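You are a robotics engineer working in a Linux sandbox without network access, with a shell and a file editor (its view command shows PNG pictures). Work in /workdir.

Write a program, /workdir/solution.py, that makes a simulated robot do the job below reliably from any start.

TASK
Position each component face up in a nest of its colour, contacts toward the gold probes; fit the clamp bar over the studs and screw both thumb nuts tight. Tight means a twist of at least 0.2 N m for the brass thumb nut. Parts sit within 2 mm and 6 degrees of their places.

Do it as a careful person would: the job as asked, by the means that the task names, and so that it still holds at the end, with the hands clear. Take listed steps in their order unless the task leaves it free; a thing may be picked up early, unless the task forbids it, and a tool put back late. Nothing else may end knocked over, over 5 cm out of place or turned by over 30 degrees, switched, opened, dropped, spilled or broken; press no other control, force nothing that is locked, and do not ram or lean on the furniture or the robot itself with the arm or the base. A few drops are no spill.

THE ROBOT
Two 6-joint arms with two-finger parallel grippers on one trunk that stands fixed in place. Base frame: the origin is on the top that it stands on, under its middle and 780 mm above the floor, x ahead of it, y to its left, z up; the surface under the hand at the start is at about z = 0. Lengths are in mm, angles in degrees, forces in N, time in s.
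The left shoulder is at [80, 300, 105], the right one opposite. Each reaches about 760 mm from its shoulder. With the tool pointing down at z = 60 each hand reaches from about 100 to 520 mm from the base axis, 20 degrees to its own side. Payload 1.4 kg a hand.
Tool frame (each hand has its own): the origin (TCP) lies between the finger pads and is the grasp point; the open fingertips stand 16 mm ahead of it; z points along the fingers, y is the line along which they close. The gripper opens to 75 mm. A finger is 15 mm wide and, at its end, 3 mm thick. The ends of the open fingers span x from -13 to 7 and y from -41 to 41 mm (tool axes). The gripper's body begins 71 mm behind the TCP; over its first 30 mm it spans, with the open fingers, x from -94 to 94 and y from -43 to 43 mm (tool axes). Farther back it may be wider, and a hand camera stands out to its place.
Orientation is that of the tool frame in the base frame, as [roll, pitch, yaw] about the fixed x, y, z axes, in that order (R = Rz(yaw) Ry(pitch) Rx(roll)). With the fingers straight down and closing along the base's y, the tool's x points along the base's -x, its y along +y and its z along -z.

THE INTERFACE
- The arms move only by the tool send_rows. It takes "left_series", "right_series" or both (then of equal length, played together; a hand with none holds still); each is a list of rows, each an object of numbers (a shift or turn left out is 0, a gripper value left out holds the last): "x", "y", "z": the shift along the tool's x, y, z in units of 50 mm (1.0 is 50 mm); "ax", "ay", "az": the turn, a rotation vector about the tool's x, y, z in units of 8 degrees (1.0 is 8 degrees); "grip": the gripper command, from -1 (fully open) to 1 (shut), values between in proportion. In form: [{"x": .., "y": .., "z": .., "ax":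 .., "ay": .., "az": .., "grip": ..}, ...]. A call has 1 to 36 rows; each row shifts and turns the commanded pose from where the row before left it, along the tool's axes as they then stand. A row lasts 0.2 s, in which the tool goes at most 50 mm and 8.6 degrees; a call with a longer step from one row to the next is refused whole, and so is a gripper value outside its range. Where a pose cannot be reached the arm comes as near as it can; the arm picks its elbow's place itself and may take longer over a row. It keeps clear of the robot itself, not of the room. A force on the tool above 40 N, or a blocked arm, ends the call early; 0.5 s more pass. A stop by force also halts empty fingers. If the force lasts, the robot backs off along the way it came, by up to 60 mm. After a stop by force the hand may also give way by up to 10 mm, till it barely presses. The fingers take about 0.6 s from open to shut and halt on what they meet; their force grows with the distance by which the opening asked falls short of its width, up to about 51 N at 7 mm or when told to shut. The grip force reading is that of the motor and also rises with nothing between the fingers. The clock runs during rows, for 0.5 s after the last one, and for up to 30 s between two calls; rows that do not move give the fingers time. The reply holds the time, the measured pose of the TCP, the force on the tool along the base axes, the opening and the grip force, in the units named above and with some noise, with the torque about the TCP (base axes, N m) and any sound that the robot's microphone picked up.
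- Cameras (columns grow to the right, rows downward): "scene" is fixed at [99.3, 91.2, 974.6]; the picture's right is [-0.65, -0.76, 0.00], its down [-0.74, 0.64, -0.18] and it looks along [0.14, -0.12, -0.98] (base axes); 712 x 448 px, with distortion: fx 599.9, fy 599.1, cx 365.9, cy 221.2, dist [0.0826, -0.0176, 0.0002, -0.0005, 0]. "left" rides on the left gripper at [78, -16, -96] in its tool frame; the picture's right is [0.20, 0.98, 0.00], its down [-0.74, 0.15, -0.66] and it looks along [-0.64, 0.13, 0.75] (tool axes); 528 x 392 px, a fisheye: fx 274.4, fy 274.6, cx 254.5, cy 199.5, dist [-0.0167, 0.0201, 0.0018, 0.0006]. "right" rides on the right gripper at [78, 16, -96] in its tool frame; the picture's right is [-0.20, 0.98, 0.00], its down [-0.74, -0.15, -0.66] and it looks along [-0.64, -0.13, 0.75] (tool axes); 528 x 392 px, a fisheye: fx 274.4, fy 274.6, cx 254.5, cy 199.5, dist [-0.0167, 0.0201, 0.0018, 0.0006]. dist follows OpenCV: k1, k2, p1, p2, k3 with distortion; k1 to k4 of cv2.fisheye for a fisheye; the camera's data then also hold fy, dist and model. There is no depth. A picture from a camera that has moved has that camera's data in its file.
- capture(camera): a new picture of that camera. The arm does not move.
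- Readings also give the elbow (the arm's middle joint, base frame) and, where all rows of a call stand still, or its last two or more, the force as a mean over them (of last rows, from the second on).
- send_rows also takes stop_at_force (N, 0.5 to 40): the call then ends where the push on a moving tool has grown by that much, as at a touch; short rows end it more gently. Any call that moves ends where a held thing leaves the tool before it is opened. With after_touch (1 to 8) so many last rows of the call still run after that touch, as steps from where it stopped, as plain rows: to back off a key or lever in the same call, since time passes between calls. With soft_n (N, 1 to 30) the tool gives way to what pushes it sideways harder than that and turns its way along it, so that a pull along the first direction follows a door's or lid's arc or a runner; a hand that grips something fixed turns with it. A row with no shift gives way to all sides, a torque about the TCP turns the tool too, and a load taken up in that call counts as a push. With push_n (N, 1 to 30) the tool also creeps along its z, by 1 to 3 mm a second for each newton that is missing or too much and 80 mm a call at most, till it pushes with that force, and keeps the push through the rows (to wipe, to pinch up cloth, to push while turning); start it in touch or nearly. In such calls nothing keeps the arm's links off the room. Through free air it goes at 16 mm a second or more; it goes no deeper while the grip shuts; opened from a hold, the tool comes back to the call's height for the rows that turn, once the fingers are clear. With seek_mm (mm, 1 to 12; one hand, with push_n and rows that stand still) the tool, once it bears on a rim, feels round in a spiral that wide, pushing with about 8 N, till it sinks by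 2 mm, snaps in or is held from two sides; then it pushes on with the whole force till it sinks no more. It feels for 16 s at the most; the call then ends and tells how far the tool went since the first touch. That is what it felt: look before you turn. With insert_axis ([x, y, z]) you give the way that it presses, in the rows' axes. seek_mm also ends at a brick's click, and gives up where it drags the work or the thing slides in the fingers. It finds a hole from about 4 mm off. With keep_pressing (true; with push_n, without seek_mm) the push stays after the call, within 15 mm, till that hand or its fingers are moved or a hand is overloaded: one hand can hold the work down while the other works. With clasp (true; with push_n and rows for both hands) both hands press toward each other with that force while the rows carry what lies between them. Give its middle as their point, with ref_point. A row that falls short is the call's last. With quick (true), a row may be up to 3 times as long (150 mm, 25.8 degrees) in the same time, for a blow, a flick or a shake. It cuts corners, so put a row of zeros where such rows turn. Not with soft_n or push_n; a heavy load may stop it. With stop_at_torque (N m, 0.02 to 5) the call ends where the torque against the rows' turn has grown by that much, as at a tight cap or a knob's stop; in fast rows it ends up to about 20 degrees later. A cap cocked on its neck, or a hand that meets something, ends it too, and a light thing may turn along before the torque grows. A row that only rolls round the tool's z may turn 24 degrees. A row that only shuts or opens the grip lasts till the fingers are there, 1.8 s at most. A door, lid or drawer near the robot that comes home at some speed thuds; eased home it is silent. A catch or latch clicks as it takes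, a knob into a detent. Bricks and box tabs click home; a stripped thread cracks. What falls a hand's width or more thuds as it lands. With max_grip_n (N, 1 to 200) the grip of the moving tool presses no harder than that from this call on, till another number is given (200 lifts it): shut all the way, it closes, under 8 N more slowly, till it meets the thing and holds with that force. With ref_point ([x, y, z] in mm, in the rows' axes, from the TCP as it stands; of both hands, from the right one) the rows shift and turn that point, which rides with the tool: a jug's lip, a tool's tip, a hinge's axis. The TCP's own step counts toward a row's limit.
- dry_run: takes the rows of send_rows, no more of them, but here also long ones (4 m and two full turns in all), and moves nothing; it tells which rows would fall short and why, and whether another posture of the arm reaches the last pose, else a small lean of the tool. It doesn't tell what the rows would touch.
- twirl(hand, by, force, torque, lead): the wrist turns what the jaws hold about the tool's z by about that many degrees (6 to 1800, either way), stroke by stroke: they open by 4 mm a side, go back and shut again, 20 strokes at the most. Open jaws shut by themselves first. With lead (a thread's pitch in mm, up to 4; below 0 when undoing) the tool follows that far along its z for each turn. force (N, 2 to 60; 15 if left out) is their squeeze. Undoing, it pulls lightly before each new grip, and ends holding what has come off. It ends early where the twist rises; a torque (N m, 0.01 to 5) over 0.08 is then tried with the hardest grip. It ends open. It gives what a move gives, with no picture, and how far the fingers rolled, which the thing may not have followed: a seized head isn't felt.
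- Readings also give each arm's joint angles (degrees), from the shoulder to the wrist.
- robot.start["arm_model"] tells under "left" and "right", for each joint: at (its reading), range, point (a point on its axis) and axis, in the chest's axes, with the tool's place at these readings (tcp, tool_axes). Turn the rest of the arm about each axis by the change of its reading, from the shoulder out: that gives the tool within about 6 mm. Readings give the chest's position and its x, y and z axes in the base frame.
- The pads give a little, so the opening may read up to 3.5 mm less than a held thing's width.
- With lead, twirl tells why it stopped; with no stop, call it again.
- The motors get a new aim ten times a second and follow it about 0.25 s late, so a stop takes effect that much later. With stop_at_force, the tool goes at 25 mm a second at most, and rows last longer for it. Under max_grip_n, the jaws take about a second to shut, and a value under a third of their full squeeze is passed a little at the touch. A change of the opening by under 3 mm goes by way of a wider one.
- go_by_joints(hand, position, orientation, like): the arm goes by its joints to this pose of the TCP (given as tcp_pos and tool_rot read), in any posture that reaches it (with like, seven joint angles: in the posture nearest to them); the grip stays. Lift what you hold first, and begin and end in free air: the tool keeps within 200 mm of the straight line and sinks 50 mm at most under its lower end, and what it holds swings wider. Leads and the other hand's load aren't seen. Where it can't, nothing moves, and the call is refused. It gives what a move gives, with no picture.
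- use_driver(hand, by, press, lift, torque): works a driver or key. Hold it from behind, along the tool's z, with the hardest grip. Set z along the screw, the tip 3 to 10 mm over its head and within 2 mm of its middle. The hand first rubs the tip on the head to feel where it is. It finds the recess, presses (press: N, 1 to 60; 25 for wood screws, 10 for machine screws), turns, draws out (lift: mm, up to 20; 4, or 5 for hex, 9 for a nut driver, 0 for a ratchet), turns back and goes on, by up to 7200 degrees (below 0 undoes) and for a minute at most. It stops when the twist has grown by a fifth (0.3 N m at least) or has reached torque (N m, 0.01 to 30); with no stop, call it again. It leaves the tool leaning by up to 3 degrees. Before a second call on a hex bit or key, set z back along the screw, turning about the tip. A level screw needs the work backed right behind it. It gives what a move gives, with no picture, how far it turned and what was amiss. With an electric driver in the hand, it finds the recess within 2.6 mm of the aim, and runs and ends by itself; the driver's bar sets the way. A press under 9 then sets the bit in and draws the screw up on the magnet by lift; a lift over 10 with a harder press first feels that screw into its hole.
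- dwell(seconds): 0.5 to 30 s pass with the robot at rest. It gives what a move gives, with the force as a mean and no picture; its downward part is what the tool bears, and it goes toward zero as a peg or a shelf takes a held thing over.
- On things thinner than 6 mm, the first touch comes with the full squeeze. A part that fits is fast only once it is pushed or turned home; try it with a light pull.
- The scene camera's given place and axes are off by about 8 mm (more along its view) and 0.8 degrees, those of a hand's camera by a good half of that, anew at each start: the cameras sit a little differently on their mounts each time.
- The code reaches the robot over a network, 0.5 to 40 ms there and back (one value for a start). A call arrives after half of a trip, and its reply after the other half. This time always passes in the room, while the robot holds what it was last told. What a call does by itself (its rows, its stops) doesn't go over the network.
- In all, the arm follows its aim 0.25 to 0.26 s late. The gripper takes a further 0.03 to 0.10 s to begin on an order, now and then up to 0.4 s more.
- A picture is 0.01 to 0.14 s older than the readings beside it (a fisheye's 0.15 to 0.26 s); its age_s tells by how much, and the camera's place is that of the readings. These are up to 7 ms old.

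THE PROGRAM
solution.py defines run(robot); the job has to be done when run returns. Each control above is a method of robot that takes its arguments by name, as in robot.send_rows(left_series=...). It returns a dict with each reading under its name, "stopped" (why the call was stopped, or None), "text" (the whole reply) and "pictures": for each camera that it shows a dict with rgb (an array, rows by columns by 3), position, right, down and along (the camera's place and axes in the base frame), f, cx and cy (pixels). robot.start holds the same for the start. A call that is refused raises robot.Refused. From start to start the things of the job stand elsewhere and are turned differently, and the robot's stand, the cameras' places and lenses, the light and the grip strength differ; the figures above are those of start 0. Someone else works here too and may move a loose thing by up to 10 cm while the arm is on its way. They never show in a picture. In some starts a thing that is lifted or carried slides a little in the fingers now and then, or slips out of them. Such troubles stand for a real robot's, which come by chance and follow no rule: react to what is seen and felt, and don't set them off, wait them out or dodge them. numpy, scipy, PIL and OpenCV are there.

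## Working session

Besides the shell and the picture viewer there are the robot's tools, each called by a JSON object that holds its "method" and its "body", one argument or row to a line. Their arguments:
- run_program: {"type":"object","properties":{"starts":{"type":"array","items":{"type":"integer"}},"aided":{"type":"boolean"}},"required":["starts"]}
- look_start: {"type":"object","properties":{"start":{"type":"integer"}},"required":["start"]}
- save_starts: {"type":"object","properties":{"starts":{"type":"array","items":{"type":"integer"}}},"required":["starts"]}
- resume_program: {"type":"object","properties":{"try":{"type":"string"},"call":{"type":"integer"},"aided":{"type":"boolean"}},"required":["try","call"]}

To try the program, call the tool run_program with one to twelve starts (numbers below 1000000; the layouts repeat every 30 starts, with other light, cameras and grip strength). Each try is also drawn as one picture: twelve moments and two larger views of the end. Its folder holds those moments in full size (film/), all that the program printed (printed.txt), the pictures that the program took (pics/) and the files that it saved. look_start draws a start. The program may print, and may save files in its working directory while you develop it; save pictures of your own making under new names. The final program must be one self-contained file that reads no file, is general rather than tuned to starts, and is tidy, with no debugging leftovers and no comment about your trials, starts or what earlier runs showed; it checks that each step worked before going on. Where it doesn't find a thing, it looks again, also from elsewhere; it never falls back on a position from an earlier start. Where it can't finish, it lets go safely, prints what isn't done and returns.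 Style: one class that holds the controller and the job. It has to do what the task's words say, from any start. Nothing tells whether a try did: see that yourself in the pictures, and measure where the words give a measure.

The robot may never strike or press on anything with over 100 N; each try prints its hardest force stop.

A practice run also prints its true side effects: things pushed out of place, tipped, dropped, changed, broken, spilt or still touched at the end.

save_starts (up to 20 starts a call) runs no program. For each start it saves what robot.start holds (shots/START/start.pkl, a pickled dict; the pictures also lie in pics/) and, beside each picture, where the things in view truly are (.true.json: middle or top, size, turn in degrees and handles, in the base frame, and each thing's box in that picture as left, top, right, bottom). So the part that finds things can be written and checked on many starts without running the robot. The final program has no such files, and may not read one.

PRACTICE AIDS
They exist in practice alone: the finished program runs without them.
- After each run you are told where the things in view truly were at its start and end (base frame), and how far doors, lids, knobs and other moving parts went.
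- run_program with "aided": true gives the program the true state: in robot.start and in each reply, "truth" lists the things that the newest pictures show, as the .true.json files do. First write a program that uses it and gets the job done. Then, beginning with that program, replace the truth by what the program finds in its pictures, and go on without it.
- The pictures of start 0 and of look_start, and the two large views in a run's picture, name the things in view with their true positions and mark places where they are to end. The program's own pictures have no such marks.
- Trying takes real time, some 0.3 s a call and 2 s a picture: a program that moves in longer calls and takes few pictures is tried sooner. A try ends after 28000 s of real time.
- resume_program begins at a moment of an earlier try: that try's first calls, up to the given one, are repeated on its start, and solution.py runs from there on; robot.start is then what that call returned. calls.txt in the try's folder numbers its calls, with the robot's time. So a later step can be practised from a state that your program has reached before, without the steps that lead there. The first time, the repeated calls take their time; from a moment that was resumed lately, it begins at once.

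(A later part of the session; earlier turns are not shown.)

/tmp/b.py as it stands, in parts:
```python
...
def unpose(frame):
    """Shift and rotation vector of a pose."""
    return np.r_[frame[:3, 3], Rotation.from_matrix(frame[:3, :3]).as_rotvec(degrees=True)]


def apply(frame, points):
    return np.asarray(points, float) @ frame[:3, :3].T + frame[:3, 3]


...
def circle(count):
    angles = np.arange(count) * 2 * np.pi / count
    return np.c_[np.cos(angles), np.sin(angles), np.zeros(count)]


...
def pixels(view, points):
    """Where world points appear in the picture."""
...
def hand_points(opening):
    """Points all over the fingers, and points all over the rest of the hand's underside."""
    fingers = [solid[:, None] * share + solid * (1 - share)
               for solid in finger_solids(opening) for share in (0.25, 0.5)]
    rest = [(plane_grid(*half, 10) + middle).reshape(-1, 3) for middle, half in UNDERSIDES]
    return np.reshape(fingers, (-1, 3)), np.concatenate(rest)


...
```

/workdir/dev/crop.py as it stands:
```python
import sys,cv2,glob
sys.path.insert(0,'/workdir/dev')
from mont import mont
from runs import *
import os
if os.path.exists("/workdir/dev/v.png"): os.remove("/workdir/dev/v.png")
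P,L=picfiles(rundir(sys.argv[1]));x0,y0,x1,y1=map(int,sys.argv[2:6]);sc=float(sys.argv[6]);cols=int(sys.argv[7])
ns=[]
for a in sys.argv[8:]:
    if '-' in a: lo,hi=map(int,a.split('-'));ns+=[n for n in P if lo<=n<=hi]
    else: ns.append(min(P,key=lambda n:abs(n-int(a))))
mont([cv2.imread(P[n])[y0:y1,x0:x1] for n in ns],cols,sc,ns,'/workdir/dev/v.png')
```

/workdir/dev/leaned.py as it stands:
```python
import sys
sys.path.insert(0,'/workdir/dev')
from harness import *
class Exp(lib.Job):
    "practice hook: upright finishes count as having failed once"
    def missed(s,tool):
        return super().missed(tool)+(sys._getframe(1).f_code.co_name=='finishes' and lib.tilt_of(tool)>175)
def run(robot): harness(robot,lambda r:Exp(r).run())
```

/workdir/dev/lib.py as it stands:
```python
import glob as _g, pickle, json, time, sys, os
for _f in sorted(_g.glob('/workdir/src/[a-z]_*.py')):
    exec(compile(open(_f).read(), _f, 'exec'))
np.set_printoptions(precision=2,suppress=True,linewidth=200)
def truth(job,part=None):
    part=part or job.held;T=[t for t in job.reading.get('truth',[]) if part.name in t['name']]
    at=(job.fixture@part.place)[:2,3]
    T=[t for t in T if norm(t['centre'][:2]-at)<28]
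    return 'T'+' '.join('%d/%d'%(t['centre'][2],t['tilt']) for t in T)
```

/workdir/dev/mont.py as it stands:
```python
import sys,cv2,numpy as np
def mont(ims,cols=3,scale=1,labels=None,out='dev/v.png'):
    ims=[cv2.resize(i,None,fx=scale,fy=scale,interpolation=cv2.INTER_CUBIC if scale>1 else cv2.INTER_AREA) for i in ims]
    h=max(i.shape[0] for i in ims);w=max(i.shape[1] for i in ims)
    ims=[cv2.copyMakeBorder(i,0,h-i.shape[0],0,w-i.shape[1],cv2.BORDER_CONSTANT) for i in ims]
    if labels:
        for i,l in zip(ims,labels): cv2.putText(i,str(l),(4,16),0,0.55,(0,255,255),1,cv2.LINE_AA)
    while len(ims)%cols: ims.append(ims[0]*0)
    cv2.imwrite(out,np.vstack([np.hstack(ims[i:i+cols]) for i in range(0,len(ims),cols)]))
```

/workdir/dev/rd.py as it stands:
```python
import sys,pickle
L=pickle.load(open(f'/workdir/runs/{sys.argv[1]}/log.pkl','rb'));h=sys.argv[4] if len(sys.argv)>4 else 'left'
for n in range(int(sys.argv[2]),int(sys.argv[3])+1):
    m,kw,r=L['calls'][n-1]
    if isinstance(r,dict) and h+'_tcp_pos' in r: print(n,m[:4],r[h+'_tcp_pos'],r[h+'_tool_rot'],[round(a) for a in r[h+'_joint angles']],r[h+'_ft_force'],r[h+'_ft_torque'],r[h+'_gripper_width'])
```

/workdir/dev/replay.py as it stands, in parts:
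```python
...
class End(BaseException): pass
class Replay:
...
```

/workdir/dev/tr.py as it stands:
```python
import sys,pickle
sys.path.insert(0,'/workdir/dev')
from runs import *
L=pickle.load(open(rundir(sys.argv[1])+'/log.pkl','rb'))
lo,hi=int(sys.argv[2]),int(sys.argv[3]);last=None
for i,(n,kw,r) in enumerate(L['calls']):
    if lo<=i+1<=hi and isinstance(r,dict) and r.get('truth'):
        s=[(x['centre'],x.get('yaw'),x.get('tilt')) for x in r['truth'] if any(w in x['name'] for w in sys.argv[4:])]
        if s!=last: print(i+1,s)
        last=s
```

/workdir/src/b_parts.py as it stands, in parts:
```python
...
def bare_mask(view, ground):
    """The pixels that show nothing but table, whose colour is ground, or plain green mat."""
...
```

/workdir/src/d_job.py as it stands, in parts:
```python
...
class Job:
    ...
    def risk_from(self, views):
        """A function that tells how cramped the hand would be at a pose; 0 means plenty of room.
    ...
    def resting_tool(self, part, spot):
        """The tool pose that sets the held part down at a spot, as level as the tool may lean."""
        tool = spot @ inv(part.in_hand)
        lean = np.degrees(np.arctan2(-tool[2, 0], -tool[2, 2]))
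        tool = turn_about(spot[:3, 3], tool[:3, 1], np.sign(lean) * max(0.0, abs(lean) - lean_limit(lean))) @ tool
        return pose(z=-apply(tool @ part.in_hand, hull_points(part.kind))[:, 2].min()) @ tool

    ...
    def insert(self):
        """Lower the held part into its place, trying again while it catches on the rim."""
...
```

```bash
cd /workdir && W=250 dev/lg 037_start42 190 226 "cand\|SYNC\|fixture"; python3 dev/rd.py 037_start42 212 226 left; python3 dev/tr.py 037_start42 150 402 "good bin"; python3 dev/tr.py 037_start33 1 1000 "wire offcut" | cut -c1-200 | head -5;  python3 dev/rd.py 037_start33 190 200 left; python3 dev/crop.py 037_start42 0 0 528 392 0.8 3 194 210 216 297 300 330
```

```text
[190 200]    wide 0.8 0.81
[190 200]   check blue component [ 0.19  0.1  -0.46  0.02 -1.22  0.17] 0.95 T29/0
[190 200] CHECKPOINT s190
[190 200] FIT blue component
[190 200]   scene guesses [([641.0, 309.0], 0.89), ([328.0, 363.0], 0.59)]
[194 209] scene [285.98  90.72   0.     0.     0.   156.56]
[194 209] bins [(array([277., 409.]), array([428., 510.])), (array([271., 538.]), array([433., 641.]))]
[194 209]   scene guesses [([645.0, 303.0], 0.94), ([332.0, 360.0], 0.61)]
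[198 213]   lookout [331.95 360.33   2.56] left
[202 213]   plan [('l', 270, -23, 0, 0, 45, 0.5, (3, 0.17), None, -63), ('l', 180, 0, 0, 0, 31, 0.69, (0, 0.57), None, -83), ('l', 270, -15, 0, 0, 43, 0.7, (-3, 0.14), None, -90), ('l', 180, 15, 0, 0, 20, 1.15, (7, 0.7), 20, -133)]
[202 213]   plan [('l', 90, 12, 18, 0, 9, 0.29, (20, 0.26), None, -48), ('l', 90, 12, 18, -13, 8, 0.29, (11, 0.2), None, -56), ('l', 90, 23, 18, 0, 15, 0.36, (20, 0.2), None, -59), ('l', 90, 23, 18, -13, 14, 0.33, (11, 0.15), None, -62)]
[203 213]   chosen ('l', 90, 12, 18, 0, 9, 0.29, (20, 0.26), None, -48)
[207 224]   pick 1 [331.36 364.35   1.98  -0.16  -1.07 142.3 ] 0.97
[210 227]   pick 1 [330.93 363.56   2.93   0.94  -2.34 142.08] 0.96
[213 229]   pick 1 [330.75 364.72   3.25   0.51  -2.36 142.46] 0.97
[214 230]    settle [-0.52  0.18 -0.11  0.24  0.28  0.22]
[215 232]   width 25.2 25.9
[217 234]   spot [175.  30.   0.   0.   0.  60.]
[220 240]   blocked 0.009259259259259259
[223 244] STOP stopped in row 1 (left hand): the force on the tool passed its limit at 40 N (the readings are from after the stop); the commanded pose is now the measured one []
212 dwel [337.1, 368.0, 29.4] [178.8, -11.6, 71.9] [1, 0, 0, 131, 45, 101, -108] [-0.1, -0.8, 1.1] [0.05, -0.01, 0.0] 46.0
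214 send [337.8, 369.8, 23.5] [179.2, -11.5, 72.1] [0, 1, 0, 131, 44, 101, -108] [-0.1, -0.7, 0.3] [0.02, 0.02, 0.02] 46.0
215 send [337.4, 369.6, 21.7] [179.3, -11.5, 72.2] [0, 1, 0, 131, 44, 101, -108] [-0.1, 0.6, -0.7] [0.02, 0.01, 0.05] 25.2
216 send [336.0, 369.0, 89.4] [179.6, -11.3, 72.0] [1, -4, 0, 120, 61, 101, -108] [-0.6, -0.1, -0.4] [0.0, -0.02, 0.01] 25.2
218 send [178.3, 40.8, 94.5] [178.7, -11.3, -9.5] [80, -6, 0, 120, 61, 100, -110] [0.9, 0.7, -0.3] [-0.04, -0.02, 0.02] 25.2
219 dwel [178.3, 40.8, 94.5] [178.7, -11.3, -9.5] [80, -6, 0, 120, 61, 100, -110] [-0.4, 1.9, 0.3] [-0.02, 0.02, 0.02] 25.2
221 send [177.8, 37.6, 30.7] [178.5, -11.4, -9.6] [80, -1, 0, 131, 45, 100, -110] [0.0, 0.0, 0.8] [0.03, 0.01, -0.01] 25.2
222 send [180.0, 36.0, 22.1] [178.1, -12.3, -10.0] [80, 0, 0, 132, 42, 101, -111] [-0.5, -0.1, 4.5] [0.04, 0.01, 0.0] 25.2
223 send [179.8, 36.1, 21.0] [178.3, -12.4, -10.2] [80, 0, 0, 133, 41, 101, -111] [0.5, 0.0, 0.5] [-0.04, 0.03, 0.04] 38.2
224 send [176.2, 38.3, 33.6] [178.7, -12.2, -10.4] [81, -2, 0, 131, 45, 101, -110] [-0.3, 1.4, -2.2] [-0.04, -0.01, -0.05] 38.2
225 send [176.1, 40.3, 88.2] [179.0, -12.0, -10.5] [81, -6, 0, 122, 59, 101, -110] [0.0, 0.2, -1.2] [0.0, 0.01, 0.0] 38.2
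226 send [171.4, 53.8, 90.8] [-179.4, 0.5, 114.5] [65, 9, 0, 102, 68, 89, 0] [-0.9, 0.1, -0.3] [-0.02, -0.01, -0.04] 75.0
150 [([360.0, 460.0, 30.0], -88.0, 0)]
162 []
193 [([360.0, 460.0, 30.0], -88.0, 0)]
218 []
282 [([360.0, 460.0, 30.0], -88.0, 0)]
338 []
402 [([361.0, 444.0, 30.0], -87.0, 0)]
1 []
63 [([446.0, -24.0, 82.0], -115.0, 0)]
64 []
80 [([446.0, -24.0, 82.0], -115.0, 0)]
85 []
191 send [327.1, 18.9, 93.8] [-179.3, 1.1, 127.5] [47, 36, 0, 64, 79, 89, -6] [-3.7, 4.5, -2.4] [0.0, -0.06, -0.01] 25.2
192 dwel [327.1, 18.6, 94.0] [-179.4, 1.2, 127.4] [47, 36, 0, 64, 79, 89, -6] [-1.2, 1.9, -0.3] [-0.04, -0.03, -0.02] 25.2
194 send [325.4, 17.1, 48.2] [-179.5, 1.7, 127.5] [47, 36, 0, 75, 68, 89, -5] [-0.3, -2.0, 9.2] [-0.3, -0.64, -0.06] 25.2
195 send [324.2, 16.1, 44.3] [180.0, 2.0, 127.4] [48, 36, 0, 76, 66, 90, -5] [-4.5, 0.8, 15.8] [-0.54, -1.12, -0.08] 25.2
196 send [319.1, 13.5, 44.8] [-179.3, 1.7, 126.8] [48, 35, 0, 76, 67, 89, -5] [-6.2, 0.2, 13.4] [-0.4, -1.04, -0.09] 37.8
197 send [316.0, 15.7, 55.8] [-179.2, 0.9, 126.7] [48, 35, 0, 74, 70, 89, -5] [-0.7, 0.0, -1.2] [-0.01, 0.01, -0.03] 38.2
198 send [313.7, 17.5, 87.1] [-179.2, 0.5, 126.6] [48, 34, 0, 68, 77, 89, -5] [0.2, 1.1, -1.1] [-0.03, -0.05, 0.0] 38.2
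199 go_b [314.5, 17.9, 87.3] [-179.2, 0.6, 126.7] [48, 34, 0, 68, 77, 89, -5] [-2.3, 2.1, -0.1] [0.01, 0.0, 0.02] 38.2
200 send [309.2, 28.9, 90.0] [-179.1, 0.1, 140.9] [46, 32, 0, 72, 76, 89, 7] [-0.1, -1.1, 0.1] [0.04, -0.06, -0.06] 74.9
```

View /workdir/dev/v.png

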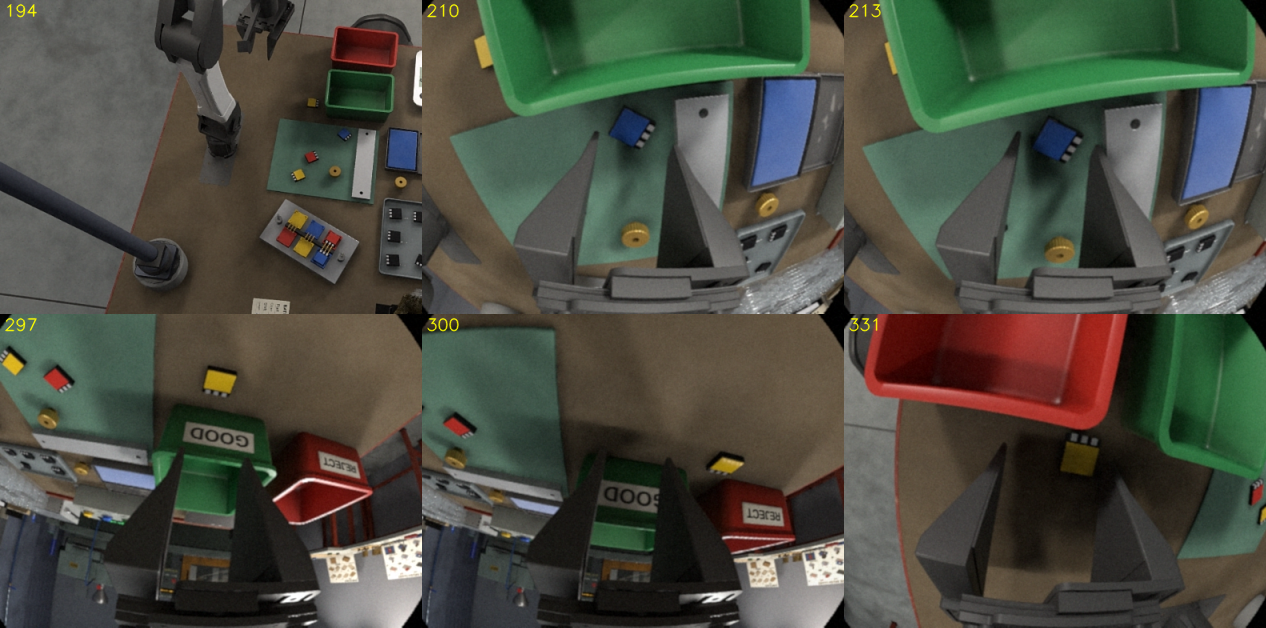

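```bash
cd /workdir && cat > dev/t51.py <<'E'
import sys
sys.path.insert(0,'/workdir/dev')
from replay import *
import leaned
name=sys.argv[1];at=int(sys.argv[2])
class J(leaned.Exp):
    def free_spots(s,part,finishes):
        for spot in super().free_spots(part,finishes):
            if s.robot.n>=at:
                risk=s.risk_from([s.scene]);t=s.resting_tool(part,spot)
                print(unpose(spot),risk(t,37,10),risk(t,37,0.2),s.dbg)
                im=(np.clip(s.scene.rgb,0,1)*255).astype(np.uint8)[...,::-1].copy();im2=im.copy()
                im2[s.low==0]=im2[s.low==0]//2+np.array([0,0,120],np.uint8)
                b=bare_mask(s.scene,s.ground);im2[b>0]=im2[b>0]//2+np.array([0,100,0],np.uint8)
                for p in pixels(s.scene,apply(t,hand_points(42)[1])): cv2.circle(im,tuple(p.round().astype(int).tolist()),1,(0,255,255),-1)
                cv2.imwrite('/workdir/dev/v.png',cv2.resize(np.hstack([im[100:,280:],im2[100:,280:]]),None,fx=1.5,fy=1.5));raise End('ok')
            yield spot
r=Replay(name);lib.log=lambda *a,**k:None;lib.mark=lambda *a:None
try: J(r).run()
except End as e: print(e)
E
python3 dev/t51.py 037_start33 180
```

```text
[ 325.   30.    0.   -0.   -0. -150.] 4.582795516304348 0.10888247282608696 (35, 0.46)
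ok
```

View /workdir/dev/v.png

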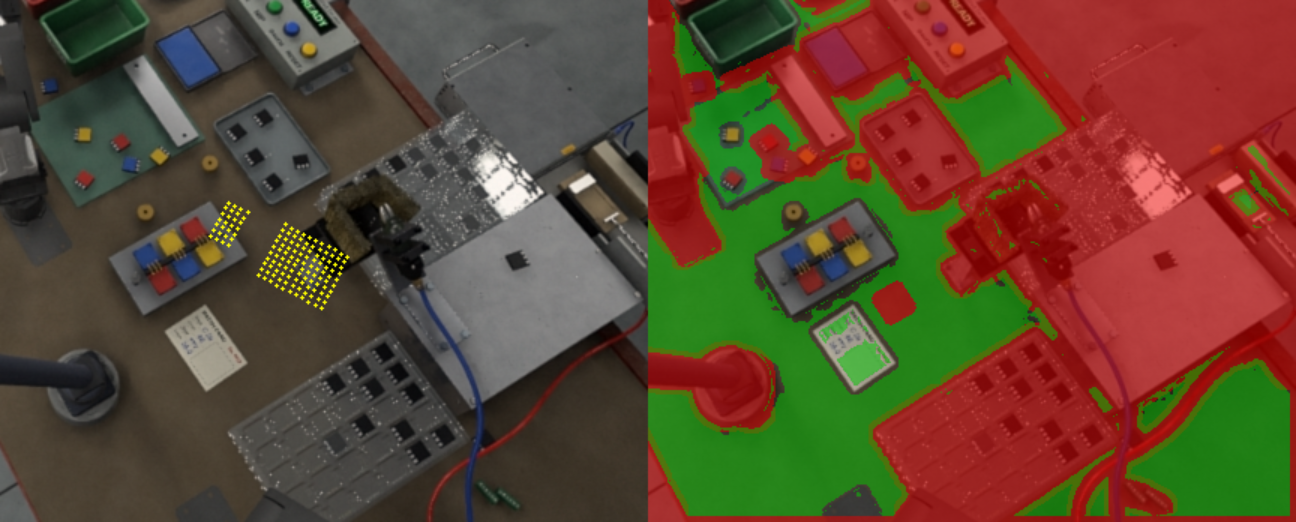

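```bash
cd /workdir && wc -l src/*.py && cat src/d_job.py
```

```text
  445 src/a_base.py
  279 src/b_parts.py
  113 src/c_arm.py
  896 src/d_job.py
 1733 total


# -------------------------------------------------------------------------------- the job

CLEAR = 74.0                                # fingers and load travel above this height
NEAREST = 155.0                             # and no nearer than this to the arm's base
MOST_LEAN, STEEP_LEAN = 24.0, 36.0          # of the tool near the table; steep to right a fallen nut
MOST_LEAD = np.array([7, 7, 10, 2.5, 2.5, 2.5])     # of the commanded pose over a blocked tool
SNUG, TIGHT, FIRM = 0.16, 0.29, 0.4         # twists as read, in N m, with room for the joints' friction
BODY_TOUCH = 0.5                            # a tilting torque, in N m, that no touch at the fingertips gives
LEVELS = (2.0, 19.0, 31.0, 43.0, 55.0)      # at which a loose part may lie: on the table, on the fixture
ATTEMPTS = 8
# For each kind of part: the height of the fingertips above its underside, the quality of a fit
# that counts as seeing it, how far above its place it meets the guides or studs, and the heights
# above its place below which it is pressed in turn.
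GRIP_HEIGHT = {"component": 0.7, "bar": 2.5, "nut": 7.5}
SURE = {"component": 0.85, "bar": 0.55, "nut": 0.85}
ENTRY = {"component": GUIDE_TOP - NEST_FLOOR, "bar": STUD_TOP - COLLAR_TOP,
         "nut": STUD_TOP - COLLAR_TOP - SIZE["bar"][2]}
STAGES = {"component": [1.3], "bar": [21.0, 12.0, 2.0], "nut": [10.0]}
FACE = {"component": LABEL_TOP, "nut": 14.0}        # how high on a small part lies what the camera sees


def lean_limit(tilt):
    """How far the tool may lean in taking up or setting down a part that is tilted so far."""
    return STEEP_LEAN if abs(tilt) > 52 else MOST_LEAN


class Job:
    """Drives the arms, one at a time, through the whole job."""

    def __init__(self, robot):
        self.robot = robot
        self.reading = robot.start
        self.arms = [make_arm(robot.start, hand) for hand in ("left", "right")]
        self.scene = None                   # the latest view of the scene camera
        self.ground = None                  # the table's colour
        self.fixture = None
        self.seen = None                    # the fixture as the hand that holds a part last saw it
        self.colours = []                   # of the nests
        self.misses = []                    # the tool poses at which a pick or a fit failed
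        self.held = None                    # the part in the hand
        self.fitted = []                    # the parts that are in their places
        self.verdicts = {}                  # whether an arm could go to a tool pose

    # ---- moving

    def read(self, name):
        return self.reading[f"{self.arm.hand}_{name}"]

    def tool(self):
        """The true pose of the tool at work."""
        return true_pose(posture(self.arm, read_pose(self.reading, self.arm.hand)), self.arm.errors)

    def yaw(self):
        return yaw_of(self.tool() @ pose(ry=180))

    def rows(self, poses, stride, turn=8.4):
        """Rows that lead the commanded pose through these nominal poses."""
        rows, start = [], self.arm.command
        for end in poses:
            whole = unpose(inv(start) @ end)
            count = int(max(norm(whole[:3]) / stride, norm(whole[3:]) / turn)) + 1
            way = [between(start, end, share) for share in np.linspace(0, 1, count + 1)]
            for before, after in zip(way, way[1:]):
                step = unpose(inv(before) @ after) / [50, 50, 50, 8, 8, 8]
                rows.append(dict(zip(("x", "y", "z", "ax", "ay", "az"), step.round(7).tolist())))
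            start = end
        return rows

    def play(self, poses, stride=30.0, opening=None, **options):
        """Go through nominal poses and come to rest. Tells whether nothing cut that short."""
        arm = self.arm
        rows = self.rows(list(poses) + [poses[-1]], stride)
        if opening is not None:
            rows[0]["grip"] = float(np.clip(1 - 2 * opening / FULL_OPENING, -1, 1))
        arm.command, arm.parked = poses[-1], False
        for first in range(0, len(rows), 36):
            self.reading = self.robot.send_rows(**{arm.hand + "_series": rows[first:first + 36]}, **options)
            if self.reading["stopped"] or "out of reach" in self.reading["text"]:
                log("STOP", self.reading["stopped"], [l for l in self.reading["text"].split("\n") if "reach" in l])  # dev
                arm.command = read_pose(self.reading, arm.hand)
                return False
        return True

    def jaws(self, opening, **options):
        self.play([self.arm.command], opening=opening, **options)

    def move(self, goal, **options):
        """Move the tool straight to a true pose."""
        return self.play([nominal_pose(self.arm, goal)], **options)

    def nudge(self, goal, gain=1.0, **options):
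        """Shift the commanded pose by what the tool still lacks to a true pose."""
        now, wanted = read_pose(self.reading, self.arm.hand), nominal_pose(self.arm, goal)
        lead = unpose(inv(wanted) @ self.arm.command @ inv(now) @ between(now, wanted, gain))
        return self.play([wanted @ pose(*np.clip(lead, -MOST_LEAD, MOST_LEAD))], **options)

    def settle(self, goal, within):
        """Work against the joints' friction until the tool stands at a true pose."""
        for _ in range(3):
            miss = unpose(inv(goal) @ self.tool())
            log("   settle", miss)  # dev
            if np.all(np.abs(miss) < within):
                break
            self.nudge(goal, 0.7)

    def hover(self, tool, clear=CLEAR):
        """The pose above a tool pose at which fingers and load are clear, leaning if reach needs it."""
        points = np.concatenate(finger_solids(FULL_OPENING))
        if self.held:
            points = np.r_[points, apply(self.held.in_hand, corners(SIZE[self.held.kind]))]
        outward, across = pose(rz=bearing(self.arm, tool[:3, 3]))[:3, :2].T
        for lean in range(0, 46, 3):
            above = turn_about(tool[:3, 3], across, -lean) @ tool
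            above[:3, 3] += outward * max(0.0, NEAREST - distance(self.arm, tool[:3, 3]))
            above[2, 3] += max(0.0, clear - apply(above, points)[:, 2].min())
            if reach_margin(self.arm, above) > 2:
                return above
        raise Trouble("a place is out of reach")

    def keep_step(self):
        """In free air: if the commanded pose has strayed from the tool, set it to where the tool is."""
        here = read_pose(self.reading, self.arm.hand)
        if norm(unpose(inv(here) @ self.arm.command) / [3, 3, 4, 1, 1, 1]) > 1:
            log("   SYNC", unpose(inv(here) @ self.arm.command))  # dev
            with contextlib.suppress(self.robot.Refused):
                self.reading = self.robot.go_by_joints(hand=self.arm.hand, position=list(self.read("tcp_pos")),
                                                       orientation=list(self.read("tool_rot")))
                self.arm.command = here

    def rise(self):
        """Lift the hand clear of everything."""
        now = self.tool()
        above = self.hover(now)
        if above[2, 3] > now[2, 3] + 4:
            upright = pose(z=min(25.0, above[2, 3] - now[2, 3])) @ now
            way = [upright, above] if reach_margin(self.arm, upright) > 1 else [above]
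            self.play([nominal_pose(self.arm, frame) for frame in way], stride=20.0)
        self.keep_step()

    def route(self, goal):
        """Nominal poses along which all joints turn evenly to a true pose."""
        start, end = (inverse(self.arm, frame)[0] for frame in (self.arm.command, nominal_pose(self.arm, goal)))
        count = int(np.abs(end - start).max() / 16) + 1
        return [forward(self.arm, joints)[0] for joints in np.linspace(start, end, count + 1)[1:]]

    def can_go(self, tool, arm=None):
        """Whether an arm keeps clear of the robot on its way down to a true pose.

        For the arm that is not at work, only what was refused before is ruled out.
        """
        arm = arm or self.arm
        key = (arm.hand, tool.round(1).tobytes())
        if arm is self.arm:
            self.verdicts[key] = False
            with contextlib.suppress(Trouble):
                way = self.route(self.hover(tool)) + [nominal_pose(arm, tool)]
                reply = self.robot.dry_run(**{arm.hand + "_series": self.rows(way, 500, 60)})
                if "fall short" in reply["text"]: log("   dry", reply["text"][-150:])  # dev
                self.verdicts[key] = "fall short" not in reply["text"]
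        return self.verdicts.get(key, True)

    def swing(self, yaw):
        """Draw the arm in and turn it to a bearing, but no farther toward the trunk than it is safe to."""
        base = self.arm.points[0]
        yaw = max(yaw, -50) if base[1] > 0 else min(yaw, 50)
        self.play(self.route(pose(*base[:2], rz=yaw) @ pointing_down(190, 0, 125)), 45.0)

    def travel(self, tool, clear=CLEAR, opening=FULL_OPENING):
        """Go to the hover pose above a tool pose; an empty hand opens on the way."""
        if self.arm.parked:
            self.swing(bearing(self.arm, tool[:3, 3]))
        self.rise()
        way = self.route(self.hover(tool, clear))
        return self.play(way) if self.held else self.play(way, 45.0, opening)

    def park(self):
        self.rise()
        self.swing(bearing(self.arm, self.tool()[:3, 3]))
        self.swing(75 * np.sign(self.arm.points[0, 1]))
        self.arm.parked = True

    def use(self, arm):
        """Hand the work over to an arm, with the other one out of its way."""
        if arm is not self.arm and not self.arm.parked:
            self.park()
        self.arm = arm
        if not arm.calibrated:
            self.calibrate()

    # ---- looking

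    def look(self):
        """A view of the hand's camera, without the fingers. Pictures lag, so the arm rests first."""
        self.reading = self.robot.dwell(seconds=0.5)
        arm, tool = self.arm, self.tool()
        picture = self.robot.capture(camera=arm.hand)["pictures"][arm.hand]
        view = make_view(picture, tool @ arm.mount, arm.balance)
        return masked(view, [apply(tool, solid) for solid in finger_solids(self.read("gripper_width"))], 2)

    def look_down_on(self, spot, turn=0.0):
        """A view of a spot, from the hand that is best placed for it."""
        self.use(min(self.arms, key=lambda arm: max(distance(arm, spot), 465) - (arm is self.arm)))
        above = pointing_down(min(distance(self.arm, spot) - 20, 450), 0, spot[2], turn)
        self.travel(pose(*self.arm.points[0, :2], rz=bearing(self.arm, spot)) @ above)
        return self.look()

    def look_at_scene(self):
        """Park both arms, take a new view of the scene camera and see where the fixture stands."""
        at_work = self.arm
        for self.arm in sorted(self.arms, key=lambda arm: arm is not at_work):
            if not self.arm.parked:
                self.park()
        self.arm = at_work
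        picture = self.robot.capture(camera="scene")["pictures"]["scene"]
        view = make_view(picture, given_pose(picture))
        spotted = spot_fixture(view, self.fixture, any(part.kind == "bar" for part in self.fitted))
        log("scene", None if spotted is None else unpose(spotted))  # dev
        if spotted is not None and (self.fixture is None or norm(unpose(inv(self.fixture) @ spotted)) > 6):
            self.fixture = spotted
        if self.fixture is None:
            raise Trouble("the fixture was not found")
        self.scene = make_view(picture, view.pose, white_balance(view, self.fixture))
        near_table = pixels(view, plane_grid(80, 250, 10) + [130, 0, 0])
        self.ground = np.median(sample(self.scene.rgb, near_table), (0, 1))
        self.colours = self.colours or nest_colours(self.scene, self.fixture)
        log("bins", [(b.min(0)[:2].round(), b.max(0)[:2].round()) for b in bin_solids(self.scene)])  # dev

    def fit_fixture(self, view, prior, spread, reaches):
        loaded = [np.sort(apply(part.place, corners(SIZE[part.kind])), 0)[[0, -1]] for part in self.fitted]
        return fit_outline(view, lambda frame: fixture_outline(view, frame, self.colours, loaded),
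                           prior, spread, reaches)

    def calibrate(self):
        """Find the errors of the arm at work and its camera's mount from views of the fixture."""
        arm, shots = self.arm, []
        toward = pose(*arm.points[0, :2], rz=bearing(arm, self.fixture[:3, 3]))
        reach = min(distance(arm, self.fixture[:3, 3]), 420.0)
        for short, yaw, sideways, forwards in ((0, 95, 0, 0), (90, 80, 0, 0), (0, 45, 12, 0), (70, 10, 0, -12),
                                               (0, -10, 0, 0), (0, -45, -12, 0), (90, -80, 0, 0), (0, -95, 0, 0)):
            over = toward @ pointing_down(max(reach - short, 170.0), 0, 0, yaw)
            self.travel(over @ pose(35, rx=sideways, ry=forwards), 90.0)
            shots.append((posture(arm, read_pose(self.reading, arm.hand)), self.look()))
        mean = {**shots[0][1].lens, "rgb": np.mean([view.lens["rgb"] for _, view in shots], 0)}
        arm.mount, share = fit_mount(make_view(mean, arm.mount), self.read("gripper_width"))
        log("mount", unpose(arm.mount), share)  # dev
        sightings, balances = [], []
        for stance, view in shots:
            roughs = (align_nests(view, self.fixture @ pose(rz=turn), self.colours) for turn in (-8, 0, 8))
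            found, share, count = max((self.fit_fixture(view, rough, [15, 15, 15, 5, 5, 5], (16, 12, 8, 4, 2))
                                       for rough in roughs), key=lambda fit: fit[2])
            log(" cal", unpose(inv(self.fixture) @ found), share, count)  # dev
            if share > 0.75 and count > 60:
                sightings.append((stance, self.fixture @ inv(found) @ view.pose @ inv(arm.mount)))
                balances.append(white_balance(view, found))
        if len(sightings) < 4:
            raise Trouble("the hand's camera did not show the fixture clearly")
        arm.errors, arm.calibrated = fit_errors(sightings), True
        arm.balance = arm.balance * np.median(balances, 0)
        log("errors", arm.hand, len(sightings), arm.errors, np.abs([unpose(inv(b) @ true_pose(a, arm.errors)) for a, b in sightings]).max(0))  # dev
        mark(self, "cal")  # dev

    def seen_fixture(self, view):
        """Where the fixture lies in this view, which makes up for what calibration left over."""
        if self.held:
            view = masked(view, [apply(self.tool() @ self.held.in_hand, corners(SIZE[self.held.kind]))])
        found, share, _ = self.fit_fixture(view, self.fixture, [2.5, 2.5, 2, 0.5, 0.5, 0.5], (10, 5, 3, 2))
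        if share < 0.85:
            moved, better, _ = self.fit_fixture(view, self.fixture, [8, 8, 3, 1, 1, 4], (16, 10, 5, 3, 2))
            log("   wide", round(share, 2), round(better, 2))  # dev
            if better > share + 0.05:
< truncated lines 280-596 >
...rt, spot))
            shown = sample(cv2.erode(view.free, np.ones((15, 15))), spots)
            blocked = np.mean(shown > sample(bare_mask(view, self.ground), spots))
            log("  blocked", blocked)  # dev
            if arrived and blocked < 0.03:
                self.move(pose(z=10) @ tool, stride=20.0)
                self.nudge(pose(z=-2) @ tool, stride=4.0)
                self.release(13.0)
                self.move(self.tool() @ pose(z=-15))
                return
        raise Trouble("there is no room to put it down")

    def fetch(self, part):
        """Get a part into a hand in a grasp that suits its place, by way of the table if need be."""
        for _ in range(ATTEMPTS):
            view = self.find(part)
            pick = self.plan(part, view)
            for _ in range(ATTEMPTS):
                self.use(pick.arm)
                if self.can_go(part.pose @ pick.grasp.tool):
                    break
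                pick = self.plan(part, view)
            else:
                raise Trouble("it lies where no hand can take it")
            symmetric = part.kind != "component"
            spin = pose(rz=pick.grasp.yaw * symmetric)
            part.pose = part.pose @ spin
            self.pick(part, inv(spin) @ pick.grasp.tool, pick.grasp.opening)
            if pick.finish:
                part.place = pick.finish.place @ pose(rz=pick.finish.grasp.yaw * symmetric)
                return
            self.put_down(part, pick.finishes)
        raise Trouble("no grasp was found that suits its place")

    # ---- fitting

    def over_place(self, height, x=0.0, y=0.0):
        """The tool pose that has the held part at this offset from its place."""
        return self.seen @ self.held.place @ pose(x, y, height) @ inv(self.held.in_hand)

    def offset(self):
        """How far the held part is from its place, along that place's axes."""
        return (inv(self.seen @ self.held.place) @ self.tool() @ self.held.in_hand)[:3, 3]

    def feel_depth(self):
        """Rest the held part off centre on its guides or stud, which tells how deep it sits in the fingers."""
        part, entry, aside = self.held, ENTRY[self.held.kind], (3.5, 3.5)
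        for _ in range(3):
            self.move(self.over_place(entry + 6, *aside), stride=20.0)
            self.nudge(self.over_place(entry - 7, *aside), stride=4.0)
            self.watch()
            log("    felt", self.offset(), self.read("ft_force"), truth(self))  # dev
            if norm(self.read("ft_torque")[:2]) > BODY_TOUCH:
                break
            if norm(self.offset()[:2] - aside) < 3:
                part.in_hand = self.along_sight(part.in_hand, np.clip(self.offset()[2] - entry, -5, 7))
                log("    held", part.in_hand[:3, 3] - TIP * UP)  # dev
                return
        raise Trouble("something is in the way of the hand")

    def jiggle(self, way):
        """Twist and tap the held part where it bears on a rim, while urging it along a way."""
        part = self.held
        start, twist = self.arm.command @ part.in_hand, np.degrees(0.8 / SIZE[part.kind][0])
        steps = [pose(*way * (0.5 + count / 6), 4 * (count % 2 == 0), rz=twist * (-1) ** count) for count in range(6)]
        self.play([start @ step @ inv(part.in_hand) for step in np.repeat([*steps, pose(*way / 2)], 2, 0)])

    def fingers_bear(self):
        """Whether a component hangs right over its nest, and only the fingers stand on the guides."""
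        aside = apply(inv(self.seen @ self.held.place) @ self.tool(), TIP * UP)[0]
        return self.held.kind == "component" and abs(aside) > 1.8 and np.all(np.abs(self.offset()) < [0.7, 0.7, 4.5])

    def press_below(self, height, aim, watched):
        """Press the held part toward its place. Tells whether it came below a height over that place."""
        self.nudge(self.over_place(height - 5.5, aim), stride=4.0)
        for count in range(3):
            if count:
                lack = [aim, 0] - self.offset()[:2]
                log("  JIGGLE")  # dev
                self.jiggle(np.clip(lack, -3, 3) + 1.5 * unit(lack))
            if watched:
                self.watch()
            log("    at", self.offset(), self.read("ft_force"), truth(self))  # dev
            if self.offset()[2] < height or (count and self.fingers_bear()):
                return True
        return False

    def insert(self):
        """Lower the held part into its place, trying again while it catches on the rim."""
        kind, self.seen = self.held.kind, self.fixture
        entry, stages = ENTRY[kind], STAGES[kind]
        self.travel(self.over_place(entry + 10))
        self.watch()
        self.misses.append(self.over_place(0))
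        for aim in (0, 0, 0.8, -0.8):
            log("  AIM", aim)  # dev
            if 180 - tilt_of(self.over_place(0)) > MOST_LEAN:
                raise Trouble("it sits too far askew in the fingers")
            if kind in FACE:
                self.feel_depth()
            if not self.move(self.over_place(entry + 9), stride=20.0):
                raise Trouble("the hand did not get to its place")
            for above in (6.0, 3.5, 1.5):
                if above > 3:
                    self.watch()
                self.nudge(self.over_place(entry + above, aim))
            if all(self.press_below(stage, aim, stage == stages[0]) for stage in stages):
                return
        raise Trouble("it does not go into its place")

    def gap_under(self, view, nut, seat):
        """How far above the bar a view shows a nut on its stud; None if it does not show it there."""
        view = self.without_lookalikes(view, nut)
        found, quality = max((fit_part(view, "nut", seat @ pose(z=gap), [0.03, 0.03, 3, 0.02, 0.02, 0.02])
                              for gap in (2, 9)), key=lambda pair: pair[1])
        gap = (inv(seat) @ found)[2, 3]
        log("  gap", round(gap, 2), round(quality, 2), unpose(inv(self.tool()) @ found)[:3])  # dev
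        return max(gap, 0.0) if quality > SURE["nut"] - 0.3 and -3 < gap < ENTRY["nut"] + 2 else None

    def shows_in_place(self, view, part):
        place = self.seen_fixture(view) @ part.place
        if part.kind == "nut":
            return self.gap_under(view, part, place) is not None
        found, quality = fit_part(view, part.kind, place, [1, 1, 1, 3, 3, 3])
        miss = unpose(inv(place) @ found)
        log("  check", part.name, miss, round(quality, 2), truth(self, part))  # dev
        return quality > SURE[part.kind] - 0.05 and np.all(np.abs(miss) < [2.2, 2.2, 2.5, 5, 5, 5.5])

    def lies_flat(self, part):
        """Whether the fingertips, pressed on a component, find it down in its nest and not on the guides."""
        if part.kind != "component":
            return True
        tool = pose(*apply(self.fixture @ part.place, LABEL_TOP * UP) - apply(self.tool(), TIP * UP)) @ self.tool()
        self.travel(tool, GUIDE_TOP + 18, 10.0)
        self.nudge(pose(z=-6) @ tool, stride=5.0)
        tips = apply(inv(self.seen_fixture(self.look()) @ part.place) @ self.tool(), FINGER)
        log("  touch", tips[:4].mean(0)[:2], tips[:, 2].min().round(2), round(180 - tilt_of(tool)), self.read("ft_force"), truth(self, part))  # dev
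        self.move(pose(z=15) @ tool, stride=10.0)
        self.jaws(45.0)
        return abs(tips[:, 2].min() - LABEL_TOP) < 1.2

    def confirm(self, part, view):
        """Check a fitted part, from elsewhere too if this view leaves a doubt; else count it as loose."""
        spot = (self.fixture @ part.place)[:3, 3]
        views = itertools.chain([view], (self.look_down_on(spot, turn) for turn in (-40, 40)))
        if not any(self.shows_in_place(each, part) for each in views):
            self.fitted = [other for other in self.fitted if other is not part]
            raise Trouble(f"the {part.name} does not sit in its place")

    def fell_into_place(self, part):
        """Whether a part that left the fingers over the fixture sits in one of its free places."""
        if part.pose is None or not self.at_fixture(part.pose):
            return False
        view = self.look_down_on(self.fixture[:3, 3])
        for place in self.free_places(part):
            part.place = place
            if self.shows_in_place(view, part):
                return True
        return False

    def fit(self, part):
        """Bring a part to its place and let go of it."""
        if any(other is part for other in self.fitted):
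            return
        log("FIT", part.name)  # dev
        if not (self.fell_into_place(part) and self.lies_flat(part)):
            self.fetch(part)
            self.insert()
            self.release(9.0)
            self.move(pose(z=20) @ self.tool(), stride=10.0)
            if not self.lies_flat(part):
                raise Trouble("it does not lie flat")
            self.misses.pop()
        self.fitted.append(part)
        self.confirm(part, self.look())

    def check_all(self, parts):
        """See that these parts are all still in their places, and put back what is not."""
        for part in parts:
            self.fit(part)
        view = self.look_down_on(self.fixture[:3, 3])
        for part in parts:
            self.confirm(part, view)

    # ---- screwing

    def stroke_yaws(self, nut):
        """Put the better arm to work on a nut, and give the tool's yaws along one stroke of it."""
        stud = (self.fixture @ nut.place)[:3, 3]

        def tool(yaw, above=0.0):
            return pointing_down(*stud + (GRIP_HEIGHT["nut"] + TIP + above) * UP, yaw)

        def in_reach(arm):
            return longest_run(bearing(arm, stud) + np.arange(96, -97, -8), lambda yaw: min(
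                reach_margin(arm, tool(yaw, above)) for above in (0, 25)) > 2)

        for arm in sorted(self.arms, key=lambda arm: -len(in_reach(arm)) * (2 if arm is self.arm else 1)):
            self.use(arm)
            self.rise()
            yaws = longest_run(in_reach(arm), lambda yaw: self.can_go(tool(yaw, -3)))
            if len(yaws) > 4:
                log("  yaws", self.arm.hand, np.array(yaws)[[0, -1]] - bearing(self.arm, stud))  # dev
                return yaws
        raise Trouble("no hand has room to turn it")

    def twist(self, last_yaw):
        """Turn the gripped nut on in small steps while it resists. Gives the greatest twist it held."""
        start, twists = self.tool(), [0.0]
        room = (self.yaw() - last_yaw + 20) % 360 - 20
        for angle in np.arange(3, min(room, 75), 3):
            self.move(start @ pose(rz=angle))
            twists.append(self.read("ft_torque")[2])
            if min(twists[-2:]) > FIRM or (len(twists) > 4 and max(twists[-4:]) < SNUG / 2):
                break
        log("  twist", twists)  # dev
        return np.minimum(twists, np.roll(twists, 1)).max()

    def tighten(self, nut):
        """Run a nut down its stud, stroke by stroke, and twist it tight on the bar."""
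        self.fit(nut)
        yaws, opening = self.stroke_yaws(nut), 2 * SIZE["nut"][1] + 16
        seat, gap, holds = self.fixture @ nut.place, ENTRY["nut"] / 2, []

        def tool(yaw, above):
            return pointing_down(*seat[:3, 3] + (gap + GRIP_HEIGHT["nut"] + TIP + above) * UP, yaw)

        def sweep(way, above, **options):
            return self.play([nominal_pose(self.arm, tool(yaw, above)) for yaw in way], **options)

        self.travel(tool(yaws[0], 14), opening=opening)
        self.nudge(tool(yaws[0], 14))
        for _ in range(int(12 * 360 / (yaws[0] - yaws[-1]))):
            self.keep_step()
            view = self.look()
            seat = self.seen_fixture(view) @ nut.place
            gap = self.gap_under(view, nut, seat)
            if gap is None:
                self.confirm(nut, view)
                raise Trouble("it was lost from view")
            if holds and (holds[-1] > FIRM or len(holds) > 1):
                if gap > 2.5:
                    raise Trouble("it is stiff before it meets the bar")
                return
            if not sweep(yaws[np.argmin(np.abs(wrap(yaws - self.yaw())))::-1], 0.5):
                yaws = yaws[2:] if len(yaws) > 5 else yaws
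                continue
            self.jaws(0.0, max_grip_n=200)
            if not sweep(yaws, -3.0, stop_at_torque=SNUG) or self.read("ft_torque")[2] > SNUG:
                held = self.twist(yaws[-1])
                holds += [held] * int(held > TIGHT)
            log("   turned", self.read("ft_force"), self.read("ft_torque"), self.read("gripper_width"))  # dev
            self.play([read_pose(self.reading, self.arm.hand)], opening=opening)
        raise Trouble("it does not come tight")

    # ---- the whole job

    def recover(self):
        """After trouble: see how things stand now, with nothing left in the hand."""
        if not self.held and self.read("gripper_width") < 30:
            self.jaws(36.0)
        self.look_at_scene()
        if self.held:
            self.put_down(self.held)

    def attempt(self, title, step, *arguments):
        """Do a step, and again after any trouble. Tells whether it worked."""
        for count in range(ATTEMPTS):
            try:
                if count:
                    self.recover()
                step(*arguments)
                mark(self, "s%d" % self.robot.n)  # dev
                return True
            except (Trouble, self.robot.Refused) as trouble:
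                print(f"{title}: {trouble}")
                log("TROUBLE", title, trouble)  # dev
        return False

    def steps(self):
        """The steps of the job in their order: a title, a method and its arguments."""
        def part(kind, name, places, colour=None):
            return Record(kind=kind, name=name, colour=colour, places=places, pose=None)

        nests = [pose(x, y, NEST_FLOOR, rz=90 * np.sign(y)) for x, y in NESTS]
        components = [part("component", f"{colour} component",
                           [nest for nest, own in zip(nests, self.colours) if own == colour], colour)
                      for colour in self.colours]
        steps = [(f"seating a {each.name}", self.fit, each) for each in components]
        steps.append(("checking the components", self.check_all, components))
        steps.append(("fitting the clamp bar", self.fit, part("bar", "clamp bar", [pose(z=COLLAR_TOP)])))
        studs = [pose(x, 0, COLLAR_TOP + SIZE["bar"][2]) for x in (-STUD_X, STUD_X)]
        return steps + [("tightening a thumb nut", self.tighten, part("nut", "thumb nut", studs)) for _ in studs]

    def run(self):
        if not self.attempt("finding the fixture", self.look_at_scene):
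            print("Not done: the whole job.")
            return
        steps = self.steps()
        while steps and self.attempt(*steps[0]):
            steps.pop(0)
        self.attempt("clearing the hands", self.recover)
        print("Not done: " + ", ".join(step[0] for step in steps) + "." if steps else "Done.")


def run(robot):
    Job(robot).run()
```

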